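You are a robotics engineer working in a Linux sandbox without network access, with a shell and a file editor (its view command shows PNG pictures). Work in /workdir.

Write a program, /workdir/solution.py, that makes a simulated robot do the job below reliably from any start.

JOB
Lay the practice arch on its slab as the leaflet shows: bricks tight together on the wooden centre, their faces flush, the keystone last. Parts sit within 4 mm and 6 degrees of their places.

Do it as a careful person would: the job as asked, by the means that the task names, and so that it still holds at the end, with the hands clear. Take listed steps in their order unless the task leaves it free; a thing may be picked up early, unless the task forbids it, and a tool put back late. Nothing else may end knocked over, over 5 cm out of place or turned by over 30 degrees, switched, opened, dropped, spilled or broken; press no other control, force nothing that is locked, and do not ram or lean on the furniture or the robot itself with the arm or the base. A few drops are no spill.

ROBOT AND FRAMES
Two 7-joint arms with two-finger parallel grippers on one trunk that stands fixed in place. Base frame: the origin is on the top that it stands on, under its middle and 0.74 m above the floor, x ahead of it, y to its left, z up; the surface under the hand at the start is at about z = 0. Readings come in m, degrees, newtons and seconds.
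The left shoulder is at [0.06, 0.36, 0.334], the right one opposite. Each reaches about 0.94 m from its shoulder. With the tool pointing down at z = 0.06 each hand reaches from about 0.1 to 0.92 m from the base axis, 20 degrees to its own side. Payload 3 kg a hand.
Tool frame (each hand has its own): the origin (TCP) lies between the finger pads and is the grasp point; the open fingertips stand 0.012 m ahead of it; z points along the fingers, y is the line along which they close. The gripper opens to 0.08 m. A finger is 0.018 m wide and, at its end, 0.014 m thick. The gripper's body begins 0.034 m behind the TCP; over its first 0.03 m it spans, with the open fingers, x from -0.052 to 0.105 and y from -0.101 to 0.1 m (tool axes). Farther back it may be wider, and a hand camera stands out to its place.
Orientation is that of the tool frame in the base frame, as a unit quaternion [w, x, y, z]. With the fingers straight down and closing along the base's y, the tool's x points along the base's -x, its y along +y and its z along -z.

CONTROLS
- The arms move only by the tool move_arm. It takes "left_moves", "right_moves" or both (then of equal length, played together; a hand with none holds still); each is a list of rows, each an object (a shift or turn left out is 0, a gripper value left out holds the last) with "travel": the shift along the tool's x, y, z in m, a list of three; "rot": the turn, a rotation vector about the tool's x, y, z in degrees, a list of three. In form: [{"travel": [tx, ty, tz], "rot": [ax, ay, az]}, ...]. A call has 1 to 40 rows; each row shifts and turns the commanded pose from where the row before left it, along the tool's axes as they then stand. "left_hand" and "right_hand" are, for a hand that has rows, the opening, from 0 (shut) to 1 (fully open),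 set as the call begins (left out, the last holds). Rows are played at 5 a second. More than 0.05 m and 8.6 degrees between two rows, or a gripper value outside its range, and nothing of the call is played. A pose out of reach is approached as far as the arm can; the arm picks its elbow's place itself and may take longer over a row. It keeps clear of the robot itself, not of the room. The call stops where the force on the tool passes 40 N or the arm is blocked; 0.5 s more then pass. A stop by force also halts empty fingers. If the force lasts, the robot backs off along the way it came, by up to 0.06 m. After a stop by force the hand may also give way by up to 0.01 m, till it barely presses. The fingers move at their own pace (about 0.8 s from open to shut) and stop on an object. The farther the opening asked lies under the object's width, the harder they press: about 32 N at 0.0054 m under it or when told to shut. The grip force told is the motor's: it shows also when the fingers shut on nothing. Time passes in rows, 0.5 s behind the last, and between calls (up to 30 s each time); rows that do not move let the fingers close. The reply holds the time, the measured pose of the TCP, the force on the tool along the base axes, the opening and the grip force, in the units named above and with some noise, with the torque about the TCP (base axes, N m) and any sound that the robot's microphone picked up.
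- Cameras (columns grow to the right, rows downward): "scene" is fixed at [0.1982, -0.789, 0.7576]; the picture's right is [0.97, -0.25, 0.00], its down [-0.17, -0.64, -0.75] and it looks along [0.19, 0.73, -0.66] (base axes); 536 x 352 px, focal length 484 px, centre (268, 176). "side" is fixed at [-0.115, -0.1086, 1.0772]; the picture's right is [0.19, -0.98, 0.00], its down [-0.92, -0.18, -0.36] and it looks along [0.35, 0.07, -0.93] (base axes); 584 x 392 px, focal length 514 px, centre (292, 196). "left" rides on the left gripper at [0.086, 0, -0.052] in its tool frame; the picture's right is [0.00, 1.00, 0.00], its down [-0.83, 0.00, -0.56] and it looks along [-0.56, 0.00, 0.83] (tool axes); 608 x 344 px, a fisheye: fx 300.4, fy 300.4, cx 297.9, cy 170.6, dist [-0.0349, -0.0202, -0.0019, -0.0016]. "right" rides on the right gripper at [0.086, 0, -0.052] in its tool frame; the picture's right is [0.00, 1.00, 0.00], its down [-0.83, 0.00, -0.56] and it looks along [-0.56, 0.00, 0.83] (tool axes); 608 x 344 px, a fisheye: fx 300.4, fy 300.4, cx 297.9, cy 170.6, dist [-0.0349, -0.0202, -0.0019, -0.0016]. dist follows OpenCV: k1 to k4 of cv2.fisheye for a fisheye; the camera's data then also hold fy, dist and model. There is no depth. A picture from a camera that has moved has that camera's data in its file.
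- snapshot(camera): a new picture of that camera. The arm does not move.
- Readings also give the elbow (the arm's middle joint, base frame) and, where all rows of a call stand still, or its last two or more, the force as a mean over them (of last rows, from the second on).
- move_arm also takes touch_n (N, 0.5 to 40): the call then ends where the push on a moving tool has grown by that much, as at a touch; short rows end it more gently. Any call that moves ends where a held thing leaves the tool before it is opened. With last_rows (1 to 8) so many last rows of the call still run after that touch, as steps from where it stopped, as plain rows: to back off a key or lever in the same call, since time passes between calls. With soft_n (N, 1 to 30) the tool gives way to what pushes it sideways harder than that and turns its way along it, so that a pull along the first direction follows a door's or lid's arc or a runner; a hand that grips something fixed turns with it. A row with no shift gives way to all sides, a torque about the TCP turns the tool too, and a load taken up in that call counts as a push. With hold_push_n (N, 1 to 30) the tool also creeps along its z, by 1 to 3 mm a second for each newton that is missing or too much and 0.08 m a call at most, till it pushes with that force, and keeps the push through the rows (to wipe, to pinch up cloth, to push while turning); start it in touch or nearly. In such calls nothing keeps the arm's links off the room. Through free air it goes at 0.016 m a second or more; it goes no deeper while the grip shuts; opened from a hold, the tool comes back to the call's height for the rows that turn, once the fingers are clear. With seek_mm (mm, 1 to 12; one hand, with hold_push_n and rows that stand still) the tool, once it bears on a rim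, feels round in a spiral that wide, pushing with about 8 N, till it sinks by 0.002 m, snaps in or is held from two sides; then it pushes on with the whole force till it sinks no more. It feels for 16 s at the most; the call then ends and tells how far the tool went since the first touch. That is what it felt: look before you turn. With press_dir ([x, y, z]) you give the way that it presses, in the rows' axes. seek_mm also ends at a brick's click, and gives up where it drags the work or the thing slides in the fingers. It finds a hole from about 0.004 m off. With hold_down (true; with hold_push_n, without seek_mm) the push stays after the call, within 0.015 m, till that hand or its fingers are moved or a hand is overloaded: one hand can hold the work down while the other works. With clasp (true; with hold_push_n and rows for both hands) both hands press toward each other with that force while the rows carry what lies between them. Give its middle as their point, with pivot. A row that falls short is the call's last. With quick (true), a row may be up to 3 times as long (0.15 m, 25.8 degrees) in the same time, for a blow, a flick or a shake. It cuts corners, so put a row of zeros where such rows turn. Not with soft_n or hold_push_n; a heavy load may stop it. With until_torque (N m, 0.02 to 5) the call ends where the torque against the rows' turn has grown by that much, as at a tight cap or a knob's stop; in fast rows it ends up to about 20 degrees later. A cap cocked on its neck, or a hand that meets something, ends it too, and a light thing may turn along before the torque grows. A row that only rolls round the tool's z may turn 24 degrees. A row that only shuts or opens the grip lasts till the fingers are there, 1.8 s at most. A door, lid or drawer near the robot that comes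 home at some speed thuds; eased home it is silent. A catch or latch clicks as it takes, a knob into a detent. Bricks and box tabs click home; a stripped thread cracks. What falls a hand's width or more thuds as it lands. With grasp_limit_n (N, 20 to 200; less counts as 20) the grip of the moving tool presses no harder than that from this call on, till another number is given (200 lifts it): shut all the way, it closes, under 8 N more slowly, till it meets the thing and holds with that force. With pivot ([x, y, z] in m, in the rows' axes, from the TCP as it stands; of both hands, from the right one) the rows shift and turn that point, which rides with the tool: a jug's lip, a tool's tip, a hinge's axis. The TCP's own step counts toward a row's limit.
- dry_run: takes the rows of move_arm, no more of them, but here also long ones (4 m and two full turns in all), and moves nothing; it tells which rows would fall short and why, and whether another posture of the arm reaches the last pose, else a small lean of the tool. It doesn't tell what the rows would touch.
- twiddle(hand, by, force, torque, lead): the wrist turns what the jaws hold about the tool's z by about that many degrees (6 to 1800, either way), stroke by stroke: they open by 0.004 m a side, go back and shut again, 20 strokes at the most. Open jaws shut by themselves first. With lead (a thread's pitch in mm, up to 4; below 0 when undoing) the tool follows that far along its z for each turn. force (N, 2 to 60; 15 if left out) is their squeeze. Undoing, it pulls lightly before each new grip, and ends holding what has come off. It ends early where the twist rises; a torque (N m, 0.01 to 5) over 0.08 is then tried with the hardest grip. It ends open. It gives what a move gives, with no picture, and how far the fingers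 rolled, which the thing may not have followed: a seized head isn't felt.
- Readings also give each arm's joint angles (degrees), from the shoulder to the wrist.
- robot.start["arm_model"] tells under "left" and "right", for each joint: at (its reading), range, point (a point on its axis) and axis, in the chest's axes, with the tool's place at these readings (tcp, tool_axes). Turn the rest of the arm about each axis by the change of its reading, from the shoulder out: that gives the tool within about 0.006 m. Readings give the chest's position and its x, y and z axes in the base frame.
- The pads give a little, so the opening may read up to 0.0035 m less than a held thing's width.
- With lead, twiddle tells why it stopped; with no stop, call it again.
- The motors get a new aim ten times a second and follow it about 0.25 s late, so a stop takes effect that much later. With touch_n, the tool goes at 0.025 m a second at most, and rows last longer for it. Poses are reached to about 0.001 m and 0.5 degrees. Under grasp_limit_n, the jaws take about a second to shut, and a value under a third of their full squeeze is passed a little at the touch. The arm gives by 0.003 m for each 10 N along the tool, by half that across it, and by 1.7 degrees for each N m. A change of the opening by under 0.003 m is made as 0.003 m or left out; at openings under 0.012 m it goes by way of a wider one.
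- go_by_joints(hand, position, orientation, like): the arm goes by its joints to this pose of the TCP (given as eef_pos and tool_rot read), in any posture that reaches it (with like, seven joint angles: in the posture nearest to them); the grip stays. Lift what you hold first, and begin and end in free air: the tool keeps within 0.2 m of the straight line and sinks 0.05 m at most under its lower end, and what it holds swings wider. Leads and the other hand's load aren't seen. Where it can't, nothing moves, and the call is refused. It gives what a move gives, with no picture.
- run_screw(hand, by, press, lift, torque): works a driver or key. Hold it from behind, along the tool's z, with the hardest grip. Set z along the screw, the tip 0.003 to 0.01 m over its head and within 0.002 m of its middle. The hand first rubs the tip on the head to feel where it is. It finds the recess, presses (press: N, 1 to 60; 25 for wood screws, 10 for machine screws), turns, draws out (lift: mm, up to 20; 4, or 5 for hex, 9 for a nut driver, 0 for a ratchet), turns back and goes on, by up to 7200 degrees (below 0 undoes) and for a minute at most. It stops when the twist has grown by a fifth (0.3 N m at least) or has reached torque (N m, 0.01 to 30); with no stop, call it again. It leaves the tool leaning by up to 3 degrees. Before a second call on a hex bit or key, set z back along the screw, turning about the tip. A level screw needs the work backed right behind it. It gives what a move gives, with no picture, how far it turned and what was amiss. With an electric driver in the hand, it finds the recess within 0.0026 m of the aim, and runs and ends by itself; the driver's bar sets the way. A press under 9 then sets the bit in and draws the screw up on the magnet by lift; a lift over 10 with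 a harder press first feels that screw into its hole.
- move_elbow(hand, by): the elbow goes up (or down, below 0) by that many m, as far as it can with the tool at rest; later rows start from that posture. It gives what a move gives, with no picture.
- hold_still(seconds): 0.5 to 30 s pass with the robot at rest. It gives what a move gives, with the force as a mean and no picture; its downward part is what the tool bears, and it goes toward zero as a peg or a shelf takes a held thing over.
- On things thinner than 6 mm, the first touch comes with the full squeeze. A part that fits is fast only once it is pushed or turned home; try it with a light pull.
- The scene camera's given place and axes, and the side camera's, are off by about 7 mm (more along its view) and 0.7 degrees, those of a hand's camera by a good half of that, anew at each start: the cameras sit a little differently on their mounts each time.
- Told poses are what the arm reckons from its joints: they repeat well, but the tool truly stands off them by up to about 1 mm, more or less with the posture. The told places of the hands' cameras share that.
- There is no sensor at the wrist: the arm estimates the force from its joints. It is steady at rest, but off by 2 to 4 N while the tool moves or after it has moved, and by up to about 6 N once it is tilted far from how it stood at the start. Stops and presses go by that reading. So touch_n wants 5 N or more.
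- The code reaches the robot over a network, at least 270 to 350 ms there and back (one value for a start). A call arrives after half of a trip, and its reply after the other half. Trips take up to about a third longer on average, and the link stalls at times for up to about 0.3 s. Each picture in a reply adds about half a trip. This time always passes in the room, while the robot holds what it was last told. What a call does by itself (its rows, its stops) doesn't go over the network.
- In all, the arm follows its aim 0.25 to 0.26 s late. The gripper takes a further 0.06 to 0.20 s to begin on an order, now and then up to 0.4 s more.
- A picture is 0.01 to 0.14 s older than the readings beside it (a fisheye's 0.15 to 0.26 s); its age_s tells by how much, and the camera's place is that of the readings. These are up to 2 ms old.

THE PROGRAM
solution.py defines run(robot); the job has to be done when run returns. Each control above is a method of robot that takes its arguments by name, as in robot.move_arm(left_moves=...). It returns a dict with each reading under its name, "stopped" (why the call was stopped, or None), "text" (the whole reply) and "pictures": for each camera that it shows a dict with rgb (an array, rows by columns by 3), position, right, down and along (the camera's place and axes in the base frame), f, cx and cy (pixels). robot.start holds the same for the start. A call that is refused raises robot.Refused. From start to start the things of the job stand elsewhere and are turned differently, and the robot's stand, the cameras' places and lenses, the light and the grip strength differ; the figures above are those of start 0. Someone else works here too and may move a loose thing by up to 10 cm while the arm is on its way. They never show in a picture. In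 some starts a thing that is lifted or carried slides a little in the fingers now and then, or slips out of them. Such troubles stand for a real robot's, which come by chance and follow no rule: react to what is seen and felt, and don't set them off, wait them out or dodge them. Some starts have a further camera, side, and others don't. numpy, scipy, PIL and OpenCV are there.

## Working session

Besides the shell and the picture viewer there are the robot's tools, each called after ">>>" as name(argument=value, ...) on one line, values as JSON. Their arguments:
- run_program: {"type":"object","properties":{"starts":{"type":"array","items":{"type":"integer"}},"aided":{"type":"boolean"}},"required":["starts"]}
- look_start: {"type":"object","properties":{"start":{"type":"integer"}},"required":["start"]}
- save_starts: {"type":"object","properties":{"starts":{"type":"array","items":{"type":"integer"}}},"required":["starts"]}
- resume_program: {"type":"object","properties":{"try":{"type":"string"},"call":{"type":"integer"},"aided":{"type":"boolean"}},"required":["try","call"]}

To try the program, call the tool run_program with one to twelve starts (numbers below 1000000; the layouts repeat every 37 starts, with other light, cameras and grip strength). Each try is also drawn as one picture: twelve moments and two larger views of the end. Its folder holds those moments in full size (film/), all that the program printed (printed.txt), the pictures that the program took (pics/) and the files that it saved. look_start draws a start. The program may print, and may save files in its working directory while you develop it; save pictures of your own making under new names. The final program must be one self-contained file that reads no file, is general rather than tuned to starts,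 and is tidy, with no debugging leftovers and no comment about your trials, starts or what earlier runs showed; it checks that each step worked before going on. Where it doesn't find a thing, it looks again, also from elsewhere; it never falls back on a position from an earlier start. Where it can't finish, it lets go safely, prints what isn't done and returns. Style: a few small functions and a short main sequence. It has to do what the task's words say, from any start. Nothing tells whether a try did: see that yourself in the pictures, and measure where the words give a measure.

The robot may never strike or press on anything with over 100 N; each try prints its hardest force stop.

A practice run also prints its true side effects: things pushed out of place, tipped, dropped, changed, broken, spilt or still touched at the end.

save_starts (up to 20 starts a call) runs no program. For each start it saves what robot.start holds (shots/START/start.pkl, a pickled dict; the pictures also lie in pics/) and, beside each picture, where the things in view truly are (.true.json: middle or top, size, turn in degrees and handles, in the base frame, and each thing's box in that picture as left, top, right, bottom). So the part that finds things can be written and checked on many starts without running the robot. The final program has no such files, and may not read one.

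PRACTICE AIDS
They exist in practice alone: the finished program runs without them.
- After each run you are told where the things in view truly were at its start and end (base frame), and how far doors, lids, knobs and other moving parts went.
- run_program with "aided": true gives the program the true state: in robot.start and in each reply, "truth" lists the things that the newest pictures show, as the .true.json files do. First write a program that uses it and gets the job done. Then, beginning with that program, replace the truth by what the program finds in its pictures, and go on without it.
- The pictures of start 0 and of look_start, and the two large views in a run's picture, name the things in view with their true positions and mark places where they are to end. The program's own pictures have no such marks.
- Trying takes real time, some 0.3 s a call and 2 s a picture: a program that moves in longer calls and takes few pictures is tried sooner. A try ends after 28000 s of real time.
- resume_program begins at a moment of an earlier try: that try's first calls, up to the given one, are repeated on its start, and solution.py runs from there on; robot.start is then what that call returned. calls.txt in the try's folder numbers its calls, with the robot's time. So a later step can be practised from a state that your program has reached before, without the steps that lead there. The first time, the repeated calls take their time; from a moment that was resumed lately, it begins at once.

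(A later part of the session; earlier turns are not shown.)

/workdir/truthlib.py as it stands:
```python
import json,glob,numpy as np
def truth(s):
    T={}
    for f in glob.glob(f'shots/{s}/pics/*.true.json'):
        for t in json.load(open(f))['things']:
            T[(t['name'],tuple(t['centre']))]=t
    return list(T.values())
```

```bash
cd /workdir && cat src/d_plan.py
```

```text
# ---------------------------------------------------------------- planning

# Approach and grasp are tool poses in the part's frame, before and after the fingers have drawn it straight.
# A plan without a place sets the part down on the table, or pushes it along if its grasp lies beside the part.
Plan = namedtuple("Plan", "cost arm part approach grasp goal place")
GRIP_POINTS = {  # x and z of where the pads go for laying, in mm, the best first
    "centre": [(0, 50), (0, 59)], "pier": [(4, 27), (4, 31)], "skewback": [(10, 26), (10, 33), (22, 33)],
    "brick": [(0, 40), (0, 49)], "keystone": [(0, 54), (0, 64)],
}
SKEWS = [(0, frame())] + [(cost, frame(**{axis: sign * angle})) for sign in (1, -1) for cost, axis, angle in [
    (3, "roll", 8), (5, "yaw", 15), (7, "roll", 15), (10, "yaw", 25), (14, "roll", 22), (18, "yaw", 35)]]
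PUSHES = [(abs(roll) / 10, frame(pitch=pitch, roll=roll) @ frame(yaw=yaw) @ DOWN)  # tool poses for a push along x
          for roll in range(-45, 46, 15) for pitch in (0, -25, -45) for yaw in range(0, 360, 30)]
LIFT = {"centre": 0.04, "pier": 0.076, "skewback": 0.045, "brick": 0.062, "keystone": 0.062}  # frees it from its place


@functools.cache
def laying_grasps(kind):
    """Grasps that hold a part by its two flat faces and leave its bed free, each with a cost."""
    return [(2 * min(rank, 1) + (pitch / 30) ** 2, frame(x * MM, 0, z * MM, pitch=pitch) @ frame(yaw=yaw) @ DOWN)
            for rank, (x, z) in enumerate(GRIP_POINTS[kind]) for pitch in range(-56, 57, 8) for yaw in (0, 180)]


@functools.cache
def all_grasps(kind):
    """Grasps by any two faces that are about parallel, each with a cost."""
    shape, grasps = SHAPES[kind], []
    normals, offsets = shape.planes[0][:, :3], shape.planes[0][:, 3]
    pad = np.array([(0, 0, 0), (4, 0, 0), (-4, 0, 0), (0, 0, 4), (0, 0, -4)]) * MM
    for turn, x, z in itertools.product([frame(), frame(yaw=90), frame(roll=90)], range(-24, 25, 8), range(-24, 25, 8)):
        spot = frame(*shape.points.mean(0)) @ turn @ frame(x * MM, 0, z * MM)
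        depths, rates = -(apply(spot, pad) @ normals.T + offsets), normals @ spot[:3, 1]
        ahead, behind = (np.min(depths / np.maximum(sign * rates, 1e-9), axis=1) for sign in (1, -1))
        if depths.min() > 0 and max(np.ptp(ahead), np.ptp(behind)) < 1.3 * MM and ahead[0] + behind[0] < 0.073:
            cost = (x * x + z * z) / 400 + (turn[1, 1] < 0.5)
            grasps += [(cost, spot @ frame(y=(ahead[0] - behind[0]) / 2, pitch=pitch) @ frame(yaw=yaw) @ DOWN)
                       for pitch in range(0, 360, 10) for yaw in (0, 180)]
    return grasps


def opening(kind, approach):
    """How far the fingers open, in mm, to pass the part; beside it they stay shut."""
    if SHAPES[kind].distance(approach[None, :3, 3]) > 0.005:
        return 0
    x, y, z = apply(inv(approach), SHAPES[kind].points).T
    return min(80, round(2 * abs(y[(abs(x) < 0.03) & (z < 0.014)]).max(initial=0) / MM + 8))


def lifted(kind, pose, place):
    """The pose of a part that has been drawn out of its place, or lifted off the table."""
    return pose @ frame(z=LIFT[kind]) if place else frame(z=0.05) @ pose


def taking(plan):
    return plan.part.pose, plan.approach, plan.part.place


def leaving(plan):
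    return plan.goal, plan.grasp, plan.place


def halfway(plan):
    return (plan.part.pose + plan.goal) / 2, plan.grasp, None


def passage(kind, pose, grasp, place):
    """The tool's poses as it takes or leaves a part: from where it stands off, in to the part, to where that is lifted."""
    return [pose @ grasp @ frame(z=-back) for back in (0.1, 0.06, 0.03, 0)] + [lifted(kind, pose, place) @ grasp]


def over_table(tools):
    """How far hand and fingers stay over the table."""
    corners = np.vstack([HAND.corners, finger_shape(54).corners])
    return (tools[..., 2, :3] @ corners.T).min(-1) + tools[..., 2, 3] - 1.5 * MM


def crowding(arm, part, pose, grasp, place, scene):
    """A cost for how narrowly arm and hand pass things as they take or leave the part at that pose."""
    poses, others = passage(part.kind, pose, grasp, place), [t for t in scene if t is not part]
    fingers = finger_shape(opening(part.kind, grasp))
    body = min(apply(poses[3], HAND.corners)[:, 2].min(), clearance(HAND, poses[3], [Thing(part.kind, pose)]))
    tips = apply(poses[3], fingers.corners)[:, 2].min()
    if arm.has_failed(poses[0]) or arm.has_failed(poses[4]) or (
            pose is not part.pose and clearance(part.shape, pose, [t for t in others if t.loose]) < 0):
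        return np.inf
    for tool in poses[3::-1] + poses[4:]:
        body, tips = min(body, clearance(HAND, tool, others)), min(tips, clearance(fingers, tool, others))
        if body < 2 * MM or tips < 0:
            return np.inf
    return max(0, 3 - body / 0.005) ** 2 + max(0, 2 - tips / 0.002) ** 2 + arm.easiest(poses, scene)[0] / 2


def within_reach(plans, end, scene, limit):
    """A rough sieve: those of the plans that keep the hand out of things at that end, and the arm's strain under the limit."""
    for arm, part in dict.fromkeys((plan.arm, plan.part) for plan in plans):
        own, others = [plan for plan in plans if plan.arm is arm and plan.part is part], [t for t in scene if t is not part]
        tools, numbers = np.unique([np.matmul(*end(plan)[:2]) for plan in own], axis=0, return_inverse=True)
        costs = np.where((tools[:, 2, 2] < -0.42) & (over_table(tools) > 0), 6 * (1 + tools[:, 2, 2]), np.inf)
        for batch in np.array_split(np.flatnonzero(costs < limit), len(tools) // 300 + 1):
            free = distances(others, apply_each(tools[batch], HAND.probes[::9]), 2 * MM).min(-1) >= 2 * MM
            costs[batch[~free]] = np.inf
            costs[batch[free]] += arm.strain(arm.postures(tools[batch[free]])).min(-1) / 2
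        yield from (plan._replace(cost=plan.cost + cost) for plan, cost in zip(own, costs[numbers.ravel()]) if plan.cost + cost < limit)


def ranked(plans, ends, scene, limit):
    """Those of the plans that stay under the limit with reach and room at these ends counted in, the cheapest first."""
    for end in ends:
        plans = list(within_reach(plans, end, scene, limit))
    heap, known = sorted((plan.cost, number, 0, plan) for number, plan in enumerate(plans)), {}
    while heap and heap[0][0] < limit:
        cost, number, passed, plan = heapq.heappop(heap)
        if passed == len(ends):
            yield plan._replace(cost=cost)
            continue
        pose, grasp, place = ends[passed](plan)
        key = plan.arm, (pose @ grasp).tobytes()
        if key not in known:
            known[key] = crowding(plan.arm, plan.part, pose, grasp, place, scene)
        heapq.heappush(heap, (cost + known[key], number, passed + 1, plan))


def holds(site, part, grasps, limit):
    """Plans, still without a goal, to take the part with one of the grasps or to keep hold of it."""
    if arm := site.holder:
        return [Plan(0, arm, part, arm.grasp, twin @ arm.grasp, None, None) for twin in TWINS[part.kind]]
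    approaches = ((cost, grasp, twin @ grasp) for twin in TWINS[part.kind] for cost, grasp in grasps)
    return [Plan(cost + extra, arm, part, approach @ skew, grasp, None, None)
            for cost, grasp, approach in approaches if part.pose[2] @ approach[:, 2] < -0.3
            for extra, skew in (SKEWS[:1] if part.place else SKEWS) if cost + extra < limit for arm in site.arms]


def layings(site, parts, places, limit):
    """Plans that take one of the parts straight to one of the places."""
    goals = {place: site.slab.pose @ PLACES[place] for place in places}
    plans = [plan._replace(goal=goals[place], place=place) for part in parts for place in places
             for plan in holds(site, part, laying_grasps(part.kind), limit) if abs(plan.grasp[1, 1]) > 0.9]
    return ranked(plans, [leaving] if site.holder else [leaving, taking], site.scene, limit)


def free_poses(site, part, rest):
    """Poses in which the part could rest among the things on the table, each with a cost."""
    others = [t for t in site.scene if t is not part]
    for x, y in itertools.product(*(np.arange(a, b, 0.05) for a, b in zip(*site.bounds))):
        if (site.area @ (x, y, 1)).max() < -0.03 and clearance(part.shape, frame(x, y) @ rest, others) > -0.02:
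            for yaw in range(0, 360, 40):
                pose = frame(x, y, 0, yaw) @ rest
                room = clearance(part.shape, pose, others)
                if room > 0.01:
                    yield 100 * (0.03 - room) + 2 * norm(pose[:2, 3] - part.middle[:2]), pose


def shiftings(site, part, rests, limit):
    """Plans that set the part down on a free spot in one of the rests; a few for each of some different grasps."""
    for rest in rests:
        grasps = [(cost, grasp) for cost, grasp in all_grasps(part.kind) if rest[2] @ grasp[:, 2] < -0.42 and over_table(rest @ grasp) > 0]
        goals, taken = None, []
        for take in ranked(holds(site, part, grasps, limit), [] if site.holder else [taking], site.scene, limit):
            if not any(arm is take.arm and alike(grasp, take.approach, 25) for arm, grasp in taken):
                goals = goals or list(free_poses(site, part, rest))
                plans = [take._replace(cost=take.cost + cost, goal=goal) for cost, goal in goals]
                yield from itertools.islice(ranked(plans, [leaving], site.scene, limit), 0, 18, 3)
                taken.append((take.arm, take.approach))
            if len(taken) == 6:
                break


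def rightings(site, part, limit):
    return shiftings(site, part, RESTS[part.kind][:part.rest], limit)


def pushings(site, part, limit):
    """Plans that push the part by one of its sides, squarely or at a slant; one for each spot that it can get to."""
    others, (low, high) = [t for t in site.scene if t is not part], site.bounds
    room = min(0.005, clearance(part.shape, part.pose, others) - 0.001)
    sides = [plane for plane in part.shape.planes[0] @ inv(part.pose) if abs(plane[2]) < 0.3]
    for slant, side in itertools.product((0, 30, -30), sides):
        contact = part.middle[:2] - unit(side[:2]) * (side @ (*part.middle, 1))
        way = frame(*contact, 0.024, yaw=np.degrees(np.arctan2(-side[1], -side[0])) + slant)
        before, against = (inv(part.pose) @ way @ frame(-gap) for gap in (0.034, 0.013))
        for length in np.arange(0.02, 0.15, 0.02):
            goal = frame(*way[:2, 0] * length) @ part.pose
            if clearance(part.shape, goal, others) < room or any(abs(goal[:2, 3] - (low + high) / 2) > (high - low) / 2 + 0.01):
                break
            plans = [Plan(cost + abs(slant) / 10, arm, part, before @ tool, against @ tool, goal, None) for cost, tool in PUSHES for arm in site.arms]
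            yield from itertools.islice(ranked(plans, [taking, halfway, leaving], site.scene, limit), int(length > 0.03))


def openings(site, part, limit):
    """The pushes that get the part farthest into the open for their cost."""
    others = [t for t in site.scene if t is not part]
    def merit(plan):
        return 150 * min(distances(others, apply(plan.goal, part.shape.middle[None]), 0.12)[0], 0.12) - plan.cost
    return heapq.nlargest(12, pushings(site, part, limit), key=merit)


def takings(site, part, limit):
    return ranked(holds(site, part, all_grasps(part.kind), limit), [taking], site.scene, limit)


def leads_to(plan, search, *arguments):
    """Whether the search finds something once the plan's part is at its goal."""
    before, plan.part.pose = plan.part.pose, plan.goal
    found = any(search(*arguments))
    plan.part.pose = before
    return found


def advances(site, part, places, limit):
    yield from layings(site, [part], places, limit)
    yield from rightings(site, part, limit)


def ways(site, parts, places, limit):
    """Plans that lay one of the parts, else right it, else shift it to where it can be laid or righted."""
    yield from layings(site, parts, places, limit)
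    for part in parts:
        yield from (plan for plan in rightings(site, part, limit) if leads_to(plan, advances, site, part, places, limit))
    for part in parts:
        yield from rightings(site, part, limit)
    for part in parts:
        plans = shiftings(site, part, RESTS[part.kind][part.rest:part.rest + 1], limit)
        yield from (plan for plan in plans if leads_to(plan, advances, site, part, places, limit))


def hinders(kind, pose, plan):
    """Whether such a thing at that pose would be in the way of the plan."""
    costs = ([crowding(plan.arm, plan.part, *end(plan), things) for things in ([], [Thing(kind, pose)])]
             for end in ([taking, leaving] if plan.place else [taking]))
    return any(beside > alone + 2 for alone, beside in costs)


def clearings(site, part, places, limit):
    """Plans that move other parts out of the way of the best plan that there would be for this one without them."""
    scene, others = site.scene, [t for t in site.scene if t.loose and t is not part]
    site.scene = [t for t in scene if t not in others]
    wish = next(ways(site, [part], places, limit), None)
    site.scene = scene
    for other in others:
        if wish and hinders(other.kind, other.pose, wish):
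            plans = itertools.chain(shiftings(site, other, RESTS[other.kind][:other.rest + 1], limit), pushings(site, other, limit))
            yield from (plan for plan in plans if not hinders(other.kind, plan.goal, wish))


def plans_for(site, parts, places):
    """Ways to get on, roomy ones first: with one of the parts, else by clearing its way or pushing it into the open.

    What is in the hand comes first, then what has fallen on or against the slab, or was laid too early.
    """
    laid = [site.slab, *site.slab.riders]
    strays = [t for t in site.scene if t.loose and t.rest == len(RESTS[t.kind]) and clearance(t.shape, t.pose, laid) < 0.01]
    strays += [t for t in laid if t.kind == "keystone" and t.place not in places]
    for part, limit in itertools.product([site.holder.load] if site.holder else strays, (20, 45)):
        yield from advances(site, part, places if part in parts else [], limit)
    if site.holder:
        return
    loose = [part for part in parts if part.loose]
    for limit in (20, 45):
        yield from ways(site, parts, places, limit)
        for part in loose:
            yield from clearings(site, part, places, limit)
            if not any(takings(site, part, limit - 8)):
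                yield from (plan for plan in openings(site, part, limit) if leads_to(plan, takings, site, part, limit - 8))
    for part in loose + strays:
        yield from openings(site, part, 45)
```

```bash
cd /workdir && cat src/e_job.py
```

```text
# ---------------------------------------------------------------- keeping track of things

SURVEY = [  # eye, target and yaw for the left hand; the right hand's are their mirror images
    ((0.42, 0.55, 0.45), (0.45, 0.58, 0), 0), ((0.42, 0.55, 0.40), (0.22, 0.62, 0), -130),
    ((0.40, 0.33, 0.45), (0.38, 0.25, 0), -90), ((0.42, 0.12, 0.40), (0.20, 0.10, 0), -170),
    ((0.42, 0.08, 0.45), (0.47, 0.08, 0), -15),
]
TABLE = (-0.1, -1.0), (0.8, 0.8)
ROUGHLY_LEVEL = leeway(np.eye(4), (5, 5, 0.7), (0.1, 0.1, 2))


def walls(ahead, right, left):
    """Bounds for the arms, a hand's width beyond these lines; what the room holds out there is not known."""
    return [Thing("wall", frame(ahead)), Thing("wall", frame(y=right, yaw=-90)), Thing("wall", frame(y=left, yaw=90))]


class Site:
    """The arms, and what is known of the things on the table."""

    def __init__(self, robot):
        self.arms = left, right = Arm(robot, "left"), Arm(robot, "right")
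        left.other, right.other = right, left
        self.scene = walls(0.57, -0.63, 0.63) + [Thing("pillar", frame(*arm.shoulder[:2])) for arm in self.arms]
        self.slab, self.area, self.bounds = None, None, None
        self.doubts = []  # spots where things may have changed
        self.surveys, self.inspected = 0, 0

    @property
    def holder(self):
        return next((arm for arm in self.arms if arm.load), None)

    @property
    def laid(self):
        return {part.place: part for part in self.slab.riders} if self.slab else {}

    def missing(self):
        return list((Counter(kind for kind, _ in PLACES) - Counter(t.kind for t in self.scene)).elements())

    def forget(self, part):
        self.scene.remove(part)
        if part.place:
            self.slab.riders.remove(part)

    def unsettled(self):
        """The laid parts that can still shift: not those on pins, nor the centre once it is boxed in."""
        boxed = any(part.kind == "skewback" for part in self.slab.riders)
        return [part for part in self.slab.riders if part.kind in VOUSSOIRS or part.kind == "centre" and not boxed]

    def next_step(self):
        """The parts for the first of the leaflet's steps that is not done, and the places open to them."""
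        laid = self.laid
        for places in STEPS:
            for place in places:
                if place in laid and laid[place].askew and laid[place].lays < 3:
                    return [laid[place]], [place]
            if free := [place for place in places if place not in laid]:
                return [t for t in self.scene if t.kind == places[0][0] and not t.place], free
        return [], []


def looking(eye, target, yaw):
    """The tool pose at which its camera looks from the eye at the target."""
    along = unit(np.subtract(target, eye))
    down = unit(np.cross(along, frame(yaw=yaw)[:3, 1]))
    camera = frame(*eye)
    camera[:3, :3] = np.c_[np.cross(down, along), down, along]
    return camera @ inv(CAMERA)


def survey(site):
    """Looks over the whole table, from other places each time; the first time it calibrates the hand cameras."""
    views, mounts = [], [arm.mount for arm in site.arms]
    shift = apply(frame(yaw=137 * site.surveys), np.array([0.04 * bool(site.surveys), 0, 0]))
    site.surveys += 1
    for arm in site.arms:
        mirror = np.array([1, arm.side, 1])
        arm.failed.clear()
        for eye, target, yaw in SURVEY:
            if arm.go_to_one([looking(eye * mirror + shift, target * mirror, yaw * arm.side)], [0], site.scene):
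                views.append(arm.look())
    if site.slab:
        return take_stock(site, views, site.bounds[0] - 0.2, site.bounds[1] + 0.2)
    scene = detect(["slab"], EdgeMap(views, *TABLE, cell=5 * MM), [], least=0.3, reaches=(8, 5, 4), blur=2.5)
    if scene:
        fit(scene, views, reaches=(10, 8, 5, 3, 2, 1.5), mounts=mounts)
        leaflets = detect(["leaflet"] * 2, EdgeMap(views, (0.3, -1), (0.9, 1), cell=8 * MM), scene, least=0.5,
                          reaches=(20, 12, 8, 5, 3, 2), blur=1.2)
        fixed = [Thing("stand", leaflet.pose) for leaflet in leaflets]
        scene += detect(site.missing(), EdgeMap(views, *TABLE), scene + fixed)
        fit(scene, views, fixed, reaches=(2, 1.5, 1.5), mounts=mounts)
        hull = ConvexHull(np.vstack([apply(t.pose, t.shape.corners)[:, :2] for t in scene]))
        site.area, site.bounds = hull.equations, (hull.min_bound, hull.max_bound)
        site.slab, site.scene = scene[0], site.scene + scene + fixed
        site.scene[:3] = walls(max([t.pose[0, 3] for t in leaflets], default=0.6),
                               min(-0.63, hull.min_bound[1] - 0.15), max(0.63, hull.max_bound[1] + 0.15))


def look_around(site, spot):
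    """Looks at the spot from three sides, if it can with the arm that is loaded or else nearer, and takes stock."""
    views, spot = [], np.array([*spot[:2], 0.03])
    for bearing in (60, 180, 300):
        eyes = [apply(frame(*spot, yaw=bearing + swing), np.array([0.13, 0, height])) for swing in (0, 35, -35) for height in (0.3, 0.4)]
        poses = [looking(np.maximum(eye, (0.15, -9, 0)), spot, yaw) for eye in eyes for yaw in range(0, 360, 30)]
        for arm in sorted(site.arms, key=lambda arm: norm(spot - arm.shoulder) - 9 * bool(arm.load)):
            if arm.go_to_one(poses, [10 * pose[2, 3] for pose in poses], site.scene):
                views.append(arm.look())
                break
    site.doubts = [other for other in site.doubts if norm(other[:2] - spot[:2]) > 0.08]
    if views:
        take_stock(site, views, spot[:2] - 0.25, spot[:2] + 0.25)


def play(part):
    """How a loose part may be off from where it is thought to be."""
    return ROUGHLY_LEVEL if part.rest < len(RESTS[part.kind]) else leeway(np.eye(4), (3, 3, 3), (4, 4, 4))


def gone(thing, views, scene, ways=ROUGHLY_LEVEL, least=0.4):
    """Measures a thing anew if the views show enough of it; tells whether they show that it is not there."""
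    return agreement(thing, views, scene)[1] > 40 * len(views) ** 0.5 and not measure(thing, views, scene, ways, least=least)


def take_stock(site, views, low, high):
    """Forgets what the views show to be gone, and searches that part of the table for what is missing."""
    scene, slab = site.scene, site.slab
    def within(thing):
        return (low < thing.middle[:2]).all() and (thing.middle[:2] < high).all()
    for part in [t for t in scene if t.loose and within(t) and all(t is not a.load for a in site.arms)]:
        if gone(part, views, scene, play(part)):
            site.forget(part)
    if within(slab):
        if gone(slab, views, scene):
            others = [t for t in scene if t is not slab and not t.place]
            for found in detect(["slab"], EdgeMap(views, low, high, cell=5 * MM), others, least=0.3, reaches=(8, 5, 3, 2)):
                slab.move_to(found.pose @ frame(yaw=180 * (apart(found.pose, slab.pose)[1] > 90)))
        if measure(slab, views, scene, ROUGHLY_LEVEL):
            check_arch(site, views)
    note("stock", site, views, low, high)
    found = detect(site.missing(), EdgeMap(views, low, high), scene, tipped=True, least=0.42)
    note("found", [(t.kind, t.middle.round(3), t.pose[2, :3].round(1)) for t in found], "missing before", site.missing())
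    scene += found


def is_seated(site, part, views, least=0):
    """Measures how the part sits in its place; tells whether it is there, or None if the views don't show the place."""
    part.pose = goal = site.slab.pose @ PLACES[part.place]
    if agreement(part, views, site.scene)[1] < 40 * len(views) ** 0.5:
        return None
    fit([part], views, site.scene, (5, 3, 2, 1.5), leeway(goal, (1, 1.5, 0.5), (0.5, 1, 1.5)))
    distance, angle = part.off(goal)
    part.askew = part.kind not in PINNED and (distance > 3 * MM or angle > 4)
    note("released", part, goal, agreement(part, views, site.scene), hue_share(part, views, site.scene))
    return bool(agreement(part, views, site.scene)[0] > max(least, 0.85 - hue_share(part, views, site.scene)))


def check_arch(site, views):
    """Forgets laid parts that have left their places, and takes note of missing ones that sit in a place."""
    for part in site.unsettled():
        if is_seated(site, part, views) is False:
            site.forget(part)
    for place in [place for place in PLACES if place not in site.laid]:
        part = Thing(place[0], site.slab.pose @ PLACES[place], place)
        if part.kind in site.missing() and is_seated(site, part, views, least=0.48):
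            site.scene.append(part)
            site.slab.riders.append(part)


# ---------------------------------------------------------------- handling parts

LOOKOUT_COSTS, LOOKOUTS = zip(*(  # tool poses beside the slab and across it, from which both its ends show past a load
    (abs(abs(yaw) - 90) / 30 + 15 * (height - aside), frame(yaw=yaw) @ frame(-aside, 0, height) @ DOWN)
    for yaw in (90, -90, 60, -60, 120, -120) for aside in (0.12, 0.06, 0) for height in (0.17, 0.21, 0.25, 0.29)))
SLIDES = [frame(x * MM, 0, z * MM, pitch=pitch) for x, z, pitch in [
    (0, 7, 0), (7, 0, 0), (-7, 0, 0), (0, 0, 12), (0, 0, -12), (0, 14, 0), (0, -7, 0), (0, 7, 25), (0, 7, -25), (0, 0, 40), (0, 0, -40)]]
DESCENTS = {  # the way into a place, in mm outward and up; parts on pins shun the end plate first, then the centre
    "pier": [(-0.8, 68), (-0.8, 48), (0.6, 40), (0.3, -0.5)], "skewback": [(-0.6, 37), (-0.6, 14), (0.3, -0.5)],
    **dict.fromkeys(("centre", *VOUSSOIRS), [(0, 12), (0, -0.5)]),
}
ASIDES = [(0, 0, 0), (0, 1.3, 0), (0, -1.3, 0)], [(0, 0, 0), (-0.7, 0, 0), (0.9, 0, 0)]


def check_load(arm, view, scene):
    """Measures how the part lies in the fingers, where it may have slid."""
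    if agreement(arm.load, [view], scene)[1] > 30:
        starts = [view.tool @ slide @ inv(view.tool) for slide in SLIDES]
        arm.unseen = 0 if measure(arm.load, [view], scene, leeway(view.tool, (3, 1, 3), (3, 4, 2)), starts) else arm.unseen + 1
        arm.grasp = inv(arm.load.pose) @ view.tool
        if arm.unseen > 1:
            raise Trouble(f"the {arm.load.kind} is not seen in the fingers", view.tool[:3, 3])


def reach(site, plan):
    """Brings the hand to the part, which it measures twice on the way; returns the pose from which it set out."""
    _, arm, part, approach = plan[:4]
    scene, views, poses = site.scene, [], passage(part.kind, *taking(plan))
    arm.grip(opening(part.kind, approach) * MM)
    arm.travel(arm.easiest(poses, scene)[1], scene)
    for stand_off in (frame(z=-0.04), frame()):
        views.append(arm.look())
        moved = gone(part, views, scene, play(part))
        rating, visible = agreement(part, views[-1:], scene)
        if moved or rating < 0.3 and visible > 40:
            raise Trouble(f"the {part.kind} is no longer where it was", part.middle)
        if not arm.feel(part.pose @ approach @ stand_off):
            raise arm.fail(poses[0], f"the hand did not get to the {part.kind}", part.middle)
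    return poses[0]


def push(site, plan):
    arm, part = plan.arm, plan.part
    arm.failed.append(reach(site, plan))
    arm.feel(plan.goal @ plan.grasp, 12)
    arm.move(frame(z=0.05) @ arm.pose)
    site.forget(part)
    site.doubts.append(apply(plan.goal, part.shape.middle))


def pick(site, plan):
    _, arm, part, approach, grasp = plan[:5]
    outset = reach(site, plan)
    arm.grip(0)
    if arm.width < 0.02:
        raise Trouble(f"the fingers missed the {part.kind}", part.middle)
    arm.load, arm.grasp, arm.unseen, above = part, grasp, 0, lifted(part.kind, part.pose, part.place) @ approach
    if part.place:
        part.place = None
        site.slab.riders.remove(part)
    if not arm.move(above) and arm.stopped:
        raise arm.fail(outset, f"the {part.kind} did not come up", part.middle)
    check_load(arm, arm.look(), site.scene)


def goal_of(site, plan):
    return site.slab.pose @ PLACES[plan.place] if plan.place else plan.goal


def check_hold(site, plan):
    """Makes sure that the plan still works if the load has slid in the fingers."""
    arm, (distance, angle) = plan.arm, apart(plan.arm.grasp, plan.grasp)
    if (distance > 5 * MM or angle > 6) and crowding(arm, plan.part, goal_of(site, plan), arm.grasp, plan.place, site.scene) > 45:
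        raise Trouble(f"the {plan.part.kind} is not held as planned")


def carry(site, plan):
    """Takes the load to where it is just clear of its goal."""
    arm, part, goal = plan.arm, plan.part, goal_of(site, plan)
    check_hold(site, plan)
    cost, posture = arm.easiest(passage(part.kind, goal, arm.grasp, plan.place)[::-1], site.scene)
    if cost == np.inf:
        raise arm.fail(lifted(part.kind, goal, plan.place) @ plan.grasp, f"the {part.kind}'s goal is out of reach")
    arm.travel(posture, site.scene)


def let_go(arm, width):
    arm.load = None
    arm.grip(width)
    arm.move(arm.pose @ frame(z=-0.1), stride=0.025)


def set_down(site, plan):
    arm, part = plan.arm, plan.part
    carry(site, plan)
    check_load(arm, arm.look(), site.scene)
    check_hold(site, plan)
    above = arm.pose
    arm.feel(plan.goal @ arm.grasp)
    if part.off(plan.goal)[0] > 4 * MM:
        raise arm.fail(above, f"the {part.kind} did not get down to the table", part.middle)
    let_go(arm, (opening(part.kind, arm.grasp) + 2) * MM)
    part.pose = plan.goal
    if gone(part, [arm.look()], site.scene):
        raise Trouble(f"the {part.kind} did not stay where it was put", part.middle)


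def put_away(site, arm):
    """Lowers the load, however it is held, onto a free spot and lets go."""
    part, spots = arm.load, list(free_poses(site, arm.load, np.eye(4)))
    if spots:
        arm.go_to_one([frame(z=0.15) @ pose @ DOWN for _, pose in spots], [3 * cost for cost, _ in spots], site.scene)
    arm.feel(frame(z=0.016 - arm.pose[2, 3]) @ arm.pose)
    let_go(arm, 0.08)
    site.forget(part)
    site.doubts.append(arm.pose[:3, 3])


def take_aim(site, arm, views, ways, least):
    """Adds a view, and measures the load and the slab in the same pictures."""
    views.append(arm.look())
    check_load(arm, views[-1], site.scene)
    if gone(site.slab, views, site.scene, ways, least):
        raise Trouble("the slab is no longer where it was", site.slab.middle)


def lower(site, plan, aside):
    """Takes aim twice as it lowers the load into its place, that many mm off the line; tells whether it got home."""
    arm, part, views = plan.arm, plan.part, []
    descent = [frame(*np.add((x, 0, z), aside) * MM) for x, z in DESCENTS[part.kind]]
    for stage in (descent[:1], descent):
        take_aim(site, arm, views, leeway(np.eye(4), (2, 2, 0.7), (0.1, 0.1, 0.3)), 0.25)
        if stage is not descent:
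            check_hold(site, plan)
        goal = goal_of(site, plan)
        note("aim", part, goal)
        if not all(arm.feel(goal @ step @ arm.grasp, 10) for step in stage):
            break
    for force in (12, 15, 20):
        x, y, height = step_to(goal, part.pose)[:3]
        if height > 1.5 * MM: note("NOTE", "short", part.kind, (np.array([x, y, height]) * 1000).round(1))
        if 1.5 * MM < height < 0.011:
            arm.feel(goal @ frame(x, y, -0.5 * MM) @ arm.grasp, force)
    note("seated", part, goal)
    return step_to(goal, part.pose)[2] < 3 * MM


def lay(site, plan):
    arm, part, slab = plan.arm, plan.part, site.slab
    if arm.go_to_one(slab.pose @ LOOKOUTS, LOOKOUT_COSTS, site.scene):
        take_aim(site, arm, [], ROUGHLY_LEVEL, 0.4)
    carry(site, plan)
    above = arm.pose
    part.lays += 1
    for aside in ASIDES[part.lays % 2]:
        if lower(site, plan, aside):
            break
        arm.move(above)
    else:
        arm.failed += [above] * (part.lays > 1)
        raise Trouble(f"the {part.kind} did not go home", slab.middle)
    let_go(arm, (opening(part.kind, arm.grasp) + 2) * MM)
    part.place = plan.place
    slab.riders.append(part)
    views = [arm.look()]
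    measure(slab, views, site.scene, ROUGHLY_LEVEL)
    if is_seated(site, part, views) is False or part.askew:
        raise Trouble(f"the {part.kind} does not sit right", slab.middle)


# ---------------------------------------------------------------- the job

def free_hands(site):
    """Draws empty hands back from whatever they are at, and puts a load away if it is not known how it is held."""
    for arm in site.arms:
        if arm.load:
            arm.grip(0)
            if arm.unseen > 1:
                put_away(site, arm)
        elif arm.pose[2, 3] < 0.18:
            arm.grip(max(arm.width + 0.002, 0.056))
            arm.move(arm.pose @ frame(z=-0.05))


def advance(site):
    """Does the next thing that is to be done; tells whether there was one."""
    parts, places = site.next_step() if site.slab else ([], [None])
    if site.slab and places in ([], STEPS[-1]) and site.inspected != len(site.slab.riders):
        site.inspected = len(site.slab.riders)
        site.doubts.append(site.slab.middle)
    if site.slab and site.doubts:
        free_hands(site)
        look_around(site, site.doubts[-1])
        if site.missing() and not site.holder and site.surveys < 5:
            survey(site)
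        return True
    if not places:
        return False
    plan = next(plans_for(site, parts, places), None) if parts or site.holder else None
    note("plan", plan)
    if not plan:
        if site.surveys > 7:
            return False
        if site.holder:
            put_away(site, site.holder)
        survey(site)
        return True
    if site.holder:
        plan.arm.grasp = plan.grasp
    else:
        (pick if opening(plan.part.kind, plan.approach) else push)(site, plan)
    if site.holder:
        (lay if plan.place else set_down)(site, plan)
    return True


def withdraw(site):
    if site.holder:
        put_away(site, site.holder)
    free_hands(site)
    for arm in site.arms:
        arm.park(site.scene)


def keep_at(site, action, rounds):
    """Repeats the action as long as it has more to do or runs into trouble."""
    for _ in range(rounds):
        try:
            if not action(site):
                return
        except Trouble as trouble:
            print(trouble)
            note("TROUBLE", trouble)
            site.doubts += [] if trouble.spot is None else [trouble.spot]
            if trouble.lost:
                site.forget(trouble.lost)


def run(robot):
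    site = Site(robot)
    for arm in site.arms:
        arm.move(frame(z=0.38 - arm.pose[2, 3]) @ arm.pose, stride=0.04)
    keep_at(site, advance, 120)
    keep_at(site, withdraw, 4)
    undone = ["%s %+d" % place for place in PLACES if place not in site.laid or site.laid[place].askew]
    print("Not laid: " + ", ".join(undone) if undone else "The arch is laid.")
```

```bash
cd /workdir && cat src/zz_debug.txt; cat exp5.txt; cat sub.py; cat t36.py; cat chk.py; cat lg.sh
```

```text
# ================= development harness =================
import pickle, traceback, time as _time
_LOG = open("log.txt", "w")
_VIEWS = []
_STATE = {"t": 0, "truth": None, "n": 0}
_NAME = {'arch slab': 'slab', 'arch centre': 'centre', 'pier brick': 'pier', 'skewback': 'skewback', 'arch brick': 'brick', 'keystone': 'keystone'}


def _v(step):
    return "(%.1f %.1f %.1f | %.1f %.1f %.1f)" % (*(step[:3] * 1000), *np.degrees(step[3:]))


def _say(*a):
    print("%6.1f c%d v%d" % (_STATE["t"], _STATE["n"], len(_VIEWS) - 1), *a, file=_LOG, flush=True)


def _mid(thing, pose):
    m = frame(*thing.shape.middle)
    return step_to(pose @ m, thing.pose @ m)


_print, _TROUBLES, _PLANS, _T0 = print, [], [], _time.time()


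def print(*a, **k):
    if "file" in k or str(a[0]).startswith(("CRASH", "Not laid", "The arch")):
        _print(*a, **k)


def note(what, *a):
    if what == "TROUBLE":
        _TROUBLES.append(str(a[0]))
        if len(_TROUBLES) > 4 and len(set(_TROUBLES[-5:])) == 1 and "slipped" not in _TROUBLES[-1] or len(_TROUBLES) > 30:
            _say(what, *a)
            raise RuntimeError("dev abort: " + str(a[0]))
    if what == "refit":
        agreement(a[0], a[4], a[5])
        _say("refit", a[0].kind, _v(_mid(a[0], a[1])), "rating %.2f" % a[2], "n%d" % a[3], agreement.parts[0].round(2), agreement.parts[1].round(), "z %.1f" % (a[0].pose[2, 3] * 1000))
        _VIEWS[-1].setdefault("fits", []).append((a[0].kind, a[1], a[0].pose, [(r.kind, r.pose) for r in a[0].riders]))
    elif what == "route":
        arm, path = a[:2]; steps = spaced(path, (3, 3, 3, 3, 6, 6, 10))
        _say("route", arm.name, len(path), "strain %.0f hazard %.0f" % (arm.strain(steps).max(), arm.hazard(steps, a[2]).max()), "excess %.0f" % a[3], path[-1].round().astype(int))
    elif what == "stock":
        _VIEWS[-1]["stock"] = dict(n=len(a[1]), low=a[2], high=a[3], scene=[(t.kind, t.pose, t.place, any(t is r.load for r in a[0].arms)) for t in a[0].scene],
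                                   carried=[[(t.kind, t.pose) for t in v.carried.values()] for v in a[1]])
    elif what == "plan":
        p = a[0]
        if p is None:
            _say("PLAN none")
        else:
            _say("PLAN", p.arm.name, p.part.kind, p.part.pose[:3, 3].round(3), "->", p.goal[:3, 3].round(3), p.place,
                 "cost %.1f" % p.cost, "grasp", (p.grasp[:3, 3] * 1000).round(), "lean/pitch", np.degrees(np.arcsin(np.clip(p.grasp[1::-1, 2], -1, 1))).round(), "x", "AXIS" + "xyz"[abs(p.grasp[:3, 1]).argmax()], "rest", p.part.rest, "skew", round(min(apart(t @ p.grasp, p.approach)[1] for t in TWINS[p.part.kind])))
            _PLANS.append((p.part.kind, p.place, *p.goal[:2, 3].round(2)))
            if _PLANS.count(_PLANS[-1]) > 7 or _time.time() - _T0 > 6000:
                raise RuntimeError("dev abort: loop or time")
    elif what in ("aim", "seated", "released", "final"):
        _say(what.upper(), a[0].kind, _v(_mid(a[0], a[1])), a[0].place or "", *(np.round(x, 2) for x in a[2:]))
    else:
        _say(what, *a)


class _Proxy:
    def __init__(self, robot):
        self._r, self.start, self.Refused = robot, robot.start, robot.Refused
        self._known = []
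        self._watch(robot.start)

    def _watch(self, r):
        T = r.get("truth")
        if T is None:
            return
        T = T["things"] if isinstance(T, dict) else T
        for t in T:
            if t["name"] in _NAME or t["name"] == "leaflet":
                c = np.array(t["centre"])
                same = [k for k in self._known if k["name"] == t["name"] and norm(np.array(k["centre"]) - c) < 0.004]
                if not same:
                    self._known.append(t)
                    if _STATE["n"] > 45 and len(_VIEWS) > 10:
                        _say("   truth", t["name"], t["centre"], t["yaw"], t["tilt"])

    def __getattr__(self, name):
        def call(**k):
            try:
                r = getattr(self._r, name)(**k)
            except self.Refused as e:
                _STATE["n"] += 1
                _say("NOTE refused", name, e, np.round(k.get("like", 0)).astype(int))
                raise
            _STATE["n"] += 1
            _STATE["t"] = r.get("time") or _STATE["t"]
            if name == "snapshot":
                _VIEWS.append({"hand": k["camera"], "pic": {a: (cv2.imencode(".png", x)[1] if a == "rgb" else x) for a, x in r["pictures"][k["camera"]].items()}, "truth": r.get("truth"), "reading": _STATE["last"]})
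                self._watch(r)
            elif name == "dry_run":
                if "every row is in reach" not in r["text"]:
                    _say("   dry:", r["text"][:260])
            else:
                _STATE["last"] = {a: b for a, b in r.items() if a not in ("pictures", "truth")}
                h = "left" if "left_moves" in k or k.get("hand") == "left" else "right"
                extra = [x for x in r["text"].split("\n") if "sound" in x or "hear" in x or "thud" in x]
                if r.get("stopped") or extra:
                    _say("   STOP", h, r.get("stopped"), r[h + "_wrist_force"], "w", r[h + "_width"], extra)
                elif name == "move_arm" and ("touch_n" in k or k.get(h + "_hand") == 0):
                    _say("   mv", h, "F", r[h + "_wrist_force"], "w", r[h + "_width"], r[h + "_grasp_force"], "q", np.round(r[h + "_joint angles"]).astype(int))
                elif name == "go_by_joints" and abs(np.array(r[h + "_joint angles"]) - k["like"]).max() > 12:
                    _say("NOTE posture", np.round(k["like"]).astype(int), np.round(r[h + "_joint angles"]).astype(int))
            return r
        return call


_run, _Arm, _ARMS = run, Arm, []


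class Arm(_Arm):
    def __init__(self, *a):
        super().__init__(*a)
        _ARMS.append(self)


def run(robot):
    t0 = _time.time()
    proxy = _Proxy(robot)
    try:
        _run(proxy)
    except Exception as e:
        _say("CRASH", traceback.format_exc())
        print("CRASH", repr(e)[:200])
    _print(len(_TROUBLES), "troubles:", "; ".join(dict.fromkeys(_TROUBLES))[:400])
    _say("real", round(_time.time() - t0), "cpu", round(_time.process_time()), "MB", __import__("resource").getrusage(0).ru_maxrss // 1000)
    pickle.dump({"views": _VIEWS, "mounts": {a.name: a.mount for a in _ARMS}}, open("log.pkl", "wb"))


_take_aim, _DROPS = take_aim, []


def take_aim(site, arm, views, ways, least):
    if not _DROPS:
        _DROPS.append(np.random.default_rng(int(arm.robot.start["pictures"]["left"]["rgb"].sum()) % 99991))
    p = (0.25 if ways is ROUGHLY_LEVEL else 0.1 if not views else 0.04)
    if len(_DROPS) < 6 and _DROPS[0].random() < p:
        _DROPS.append(1)
        _say("NOTE injected drop", arm.load.kind, arm.load.middle.round(3))
        arm.robot.move_arm(**{f"{arm.name}_moves": [{"travel": [0, 0, 0]}] * 4, f"{arm.name}_hand": 0.8})
        arm.move(frame(z=0.0) @ arm.pose)
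        arm.grip(0)
    _take_aim(site, arm, views, ways, least)
def sub(f,a,b,n=1):
    f='/workdir/src/'+f; s=open(f).read(); assert s.count(a)>=1,(f,a); open(f,'w').write(s.replace(a,b) if n==0 else s.replace(a,b,n))
def between(f,a,b,new):
    f='/workdir/src/'+f; s=open(f).read(); i=s.index(a); j=s.index(b,i) if b else len(s); open(f,'w').write(s[:i]+new+s[j:])
# offline walk through the whole job's routes
from t9 import *
import built
LOG=[]
def travel(self,end,scene):
    if end is not PARKED: self.other.park(scene)
    t=time.time(); r=self.route(end,scene); LOG.append((r.excess,time.time()-t,self.name,self.posture.round(),end.round(),bool(self.load),len(r.path)))
    if r.excess>20: raise self.fail(self.chain(end)[6],'no route')
    self.posture=end.copy(); self.pose=self.chain(end)[6]; self.came_by=r.path[-5:-1]
Arm.travel=travel
def slide(arm,pose):
    q=arm.postures(pose[None])[0]; d=np.nan_to_num(abs(q-arm.posture).max(1),nan=999); arm.posture=q[d.argmin()]; arm.pose=pose
def walk(site,p):
    arm,part=p.arm,p.part; poses=passage(part.kind,*taking(p))
    arm.travel(arm.easiest(poses,site.scene)[1],site.scene)
    if opening(part.kind,p.approach)==0:
        slide(arm,frame(z=.05)@p.goal@p.grasp); return
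    slide(arm,poses[3]); slide(arm,poses[4]); arm.load,arm.grasp=part,p.grasp
    try:
        if p.place: arm.go_to_one(site.slab.pose@LOOKOUTS,LOOKOUT_COSTS,site.scene)
        carry(site,p)
    finally: arm.load=None
    slide(arm,p.goal@p.grasp); slide(arm,p.goal@p.grasp@frame(z=-.1))
def around(site,spot):
    spot=np.array([*spot[:2],.03]); n=0
    for bearing in (60,180,300):
        eyes=[apply(frame(*spot,yaw=bearing+swing),np.array([0.13,0,height])) for swing in (0,35,-35) for height in (0.3,0.4)]
        poses=[looking(eye,spot,yaw) for eye in eyes for yaw in range(0,360,30)]
        for arm in sorted(site.arms,key=lambda arm:norm(spot-arm.shoulder)):
            try:
                if arm.go_to_one(poses,[10*pose[2,3] for pose in poses],site.scene): n+=1; break
            except Trouble as e: pass
    return n
def job(site,rng=None):
    out=[]
    while len(out)<25:
        parts,places=site.next_step()
        if not places: break
        if not parts:
            t=Thing(places[0][0],site.slab.pose@PLACES[places[0]],places[0]); site.scene.append(t); site.slab.riders.append(t); continue
        p=next(plans_for(site,parts,places),None)
        if p is None:
            out.append(f'**{parts[0].kind}{parts[0].pose[:2,3]}r{parts[0].rest}**'); p=Plan(0,None,parts[0],None,None,site.slab.pose@PLACES[places[0]],places[0])
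        else:
            out.append(describe(p))
            try: walk(site,p)
            except Trouble as e: out[-1]+='!!'+str(e); continue
            if rng is not None and rng.random()<.3: around(site,p.part.middle)
        p.part.pose,p.part.place=p.goal,p.place
        if p.place: site.slab.riders.append(p.part)
    return out
if __name__=='__main__':
  for s in (map(int,sys.argv[1:]) if len(sys.argv)>1 else range(37)):
    t0=time.time(); LOG.clear(); out=job(make_site(s),np.random.default_rng(s))
    print(s,round(time.time()-t0),'routes',len(LOG),'%.0fs'%sum(l[1] for l in LOG),' '.join(o for o in out if len(o)>4 or int(o[2:])>12),flush=True)
    for l in LOG:
        if l[0]>7 or l[1]>1.5: print('    exc %.0f t %.1f'%l[:2],*l[2:],flush=True)
from dev import *
import sys
def offsets(things):
    slab=[t for t in things if t[0]=='slab'][0]; S=frame(*slab[1][:2],0,slab[2]); out=[]
    for k,c,yaw in things:
        if k in('slab','leaflet'): continue
        l=apply(inv(S),np.array(c)); d,pl=min(((l-apply(P,SHAPES[k].middle),pl) for pl,P in PLACES.items() if pl[0]==k),key=lambda e:norm(e[0]))
        out.append((norm(d)*1000,abs((yaw-slab[2]+90)%180-90),pl,d*1000))
    return out
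if __name__=='__main__':
  for d in sorted(glob.glob('runs/%s_*/log.pkl'%sys.argv[1])):
    V=pickle.load(open(d,'rb'))['views']
    for v in V[::-1]:
        T=v['truth']; T=T['things'] if isinstance(T,dict) else T
        th=[(NAME[t['name']],t['centre'],t['yaw']) for t in T if t['name'] in NAME]
        if any(t[0]=='slab' for t in th): break
    o=offsets(th); w=max(o,key=lambda e:e[0]); print(d[5:-8],len(o),'worst %.1f mm'%w[0],w[2],w[3].round(1),'yaw %.0f'%max(e[1] for e in o))
# brief log: lg.sh RUN [from] [to] [width]
python - "$@" <<'P'
import sys,re
a=sys.argv; out=[]; dry=0
for l in open(f'/workdir/runs/{a[1]}/log.txt'):
    l=re.sub(' +',' ',l.strip()); m=re.match(r'([\d.]+) (c\d+) (v-?\d+) (.*)',l)
    if not m:
        if "Error" in l and "dev abort" not in l: out.append(l)
        continue
    t,c,v,r=m.groups()
    if r.startswith('dry:'):
        dry+=1; last=re.search(r'\((row.*?);',r); continue
    if r.startswith(('RELEASED','SEATED')):
        n=[float(x) for x in re.findall(r'-?\d+\.\d',r)]
        if sum(x*x for x in n[:3])**.5<2.2 and sum(x*x for x in n[3:])**.5<3: continue
    elif r.startswith('refit'):
        n=[float(x) for x in re.findall(r'-?\d+\.\d+',r)]
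        if n[6]>0.45 and sum(x*x for x in n[:3])**.5<3 and sum(x*x for x in n[3:6])**.5<4: continue
    elif r.startswith('STOP'):
        if 'changed by as much' in r: continue
        r=re.sub(r'stopped in row \d+ \(\w+ hand\): |; the commanded pose.*?(?=\[)','',r)
    elif r.startswith('PLAN'):
        if t=='0.0': continue
        r=re.sub(r"grasp | x \[.*|lean/pitch |cost |[(',)]|(?<=\[) | (?=\])|\.(?=[ \]])",'',r); r=re.sub(r'(?<=[ \[-])0\.','.',r)
        if dry: r+=f' ({dry} dry: {last and last.group(1)})'
        dry=0
    elif r.startswith('found'): r=r.replace('array','').replace("'",'')
    elif not r.startswith(('TROUBLE','CRASH','real','NOTE')): continue
    out.append(f'{c} {v} {r}')
w=int(a[4]) if len(a)>4 else 170
print('\n'.join(o[:w] for o in out[int(a[2]) if len(a)>2 else 0:int(a[3]) if len(a)>3 else 999]))
P
```

```bash
cd /workdir && cat t9.py dev.py; cat t41.py; ls shots | head -50; ls runs | tail -15; du -sh runs; df -h /workdir | tail -1
```

```text
from dev import *
import sys
class FakeRobot:
    def __init__(s,n): s.start=pickle.load(open(f'shots/{n}/start.pkl','rb'))
def make_site(s):
    T=true_things(truth(s)); site=Site(FakeRobot(s)); [setattr(a,'posture',PARKED) for a in site.arms]; mov=[t for t in T if t.kind!='leaflet']; L=[t for t in T if t.kind=='leaflet']
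    site.slab=mov[0]; h=ConvexHull(np.vstack([apply(t.pose,t.shape.corners)[:,:2] for t in mov])); site.area=h.equations; site.bounds=h.min_bound,h.max_bound
    site.scene=mov+[Thing('stand',t.pose) for t in L]+walls(L[0].pose[0,3],min(-.63,h.min_bound[1]-.15),max(.63,h.max_bound[1]+.15))+[Thing('pillar',frame(*a.shoulder[:2])) for a in site.arms]
    return site
def describe(p):
    skew=round(min(apart(t @ p.grasp, p.approach)[1] for t in TWINS[p.part.kind]))
    tilt=np.degrees(np.arccos(min(1,-(p.part.pose@p.approach)[2,2])))
    d=f'{p.part.kind[0]}{p.arm.name[0].upper()}{p.cost:.0f}'+(f's{skew}' if skew else '')+(f't{tilt:.0f}' if tilt>35 else '')
    if opening(p.part.kind,p.grasp)==0: return f'[PUSH {d} {(p.goal-p.part.pose)[:2,3]}]'
    return d if p.place else f'[{d} {"xyz"[abs(p.grasp[:3,1]).argmax()]} r{p.part.rest}>{Thing(p.part.kind,p.goal).rest}]'
def step(site):
    parts,places=site.next_step()
    if not places: return None
    kind=places[0][0]
    if not parts:
        t=Thing(kind,site.slab.pose@PLACES[places[0]]); t.place=places[0]; site.scene.append(t); site.slab.riders.append(t); return '(unseen)'
    p=next(plans_for(site,parts,places),None)
    if p is None:
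        out=f'**{kind}{parts[0].pose[:2,3]}r{parts[0].rest}>{places}**'; p=Plan(0,None,parts[0],None,None,site.slab.pose@PLACES[places[0]],places[0])
    else: out=describe(p)
    p.part.pose,p.part.place=p.goal,p.place
    if p.place: site.slab.riders.append(p.part)
    return out
def play(site):
    out=[]
    while len(out)<25 and (o:=step(site)): out.append(o)
    return out
if __name__=='__main__':
  for s in (map(int,sys.argv[1:]) if len(sys.argv)>1 else range(37)):
    t0=time.time(); out=play(make_site(s)); print(s,round(time.time()-t0),' '.join(o for o in out if len(o)>4 or int(o[2:])>7),flush=True)
import os, glob, pickle, time, numpy as np, json, re
src=''.join(open(f).read() for f in sorted(glob.glob('/workdir/src/[a-z]_*.py')))
src+='\ndef note(*a): pass\n'
if not os.path.exists('/workdir/built.py') or open('/workdir/built.py').read()!=src: open('/workdir/built.py','w').write(src)
from built import *
from truthlib import truth
np.set_printoptions(precision=2,suppress=True,linewidth=180)
NAME={'arch slab':'slab','arch centre':'centre','pier brick':'pier','skewback':'skewback','arch brick':'brick','keystone':'keystone','leaflet':'leaflet'}
def true_things(T):
    return [Thing(NAME[t['name']],frame(*t['centre'][:2],0,t['yaw']+(90 if t['name']=='leaflet' else 0))) for t in T if t['name'] in NAME]
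def survey_views(s):
    L=pickle.load(open(f'/workdir/runs/007_start{s}/log.pkl','rb')); M={'left':np.zeros(6),'right':np.zeros(6)}
    return [View(l['pic'],M[l['hand']],.08) for l in L],M,L
def draw(view,things,reach=2,z=3,scene=None):
    im=cv2.resize(view.lens['rgb'][...,::-1],None,fx=z,fy=z,interpolation=cv2.INTER_CUBIC)
    for t in things:
        e=find_edges(view,t,things if scene is None else scene,reach)
        for u,o,w in zip(view.project(e.points)[0],e.offset,e.weight):
            cv2.circle(im,tuple(np.round((u+.5)*z-.5).astype(int)),1,(255,0,0) if w<.2 else (0,255,0) if abs(o)<.6 else (0,0,255),-1)
    return im
def yaw_of(T): return np.degrees(np.arctan2(T[1,0],T[0,0]))
def load_run(d):
    L=pickle.load(open(f'/workdir/runs/{d}/log.pkl','rb')); out=[]
    for v in L['views']:
        p=dict(v['pic']); p['rgb']=cv2.imdecode(p['rgb'],1)
        w=View(p,L['mounts'][v['hand']].copy(),v['reading'][v['hand']+'_width']); w.log=v; out.append(w)
    return out
def fitted(view,which=2):
    T={}
    for f in view.log.get('fits',[]):
        T[f[0]]=Thing(f[0],f[which])
        for i,(k,p) in enumerate(f[3]): T[(k,i)]=Thing(k,p)
    return list(T.values())
def show(d,ns,z=2,name='v/a.png',reach=2):
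    V=load_run(d); ims=[draw(V[n],fitted(V[n]),reach=reach,z=z) for n in ns]
    cv2.imwrite('/workdir/'+name,np.vstack(ims))
from t40 import *
import cProfile,pstats
site,part,pl=dropped(8); pr=cProfile.Profile(); t0=time.time()
p=pr.runcall(lambda: next(plans_for(site,[part],site.next_step()[1]),None)); print(describe(p),time.time()-t0)
pstats.Stats(pr).sort_stats('cumtime').print_stats(22)
print(len(HAND.probes),len(finger_shape(54).probes),{k:len(s.probes) for k,s in SHAPES.items()})
0
1
10
11
12
13
14
15
16
17
18
19
2
20
21
22
23
24
25
26
27
28
29
3
30
31
32
33
34
35
36
4
5
6
7
8
9
021_start9
022_start11
023_start29
024_start23
024_start7
025_start40
025_start43
025_start47
025_start49
025_start52
025_start58
025_start66
025_start67
025_start69
025_start70
5.1G	runs
/dev/vda        252G  6.8G   75G   9% /
```

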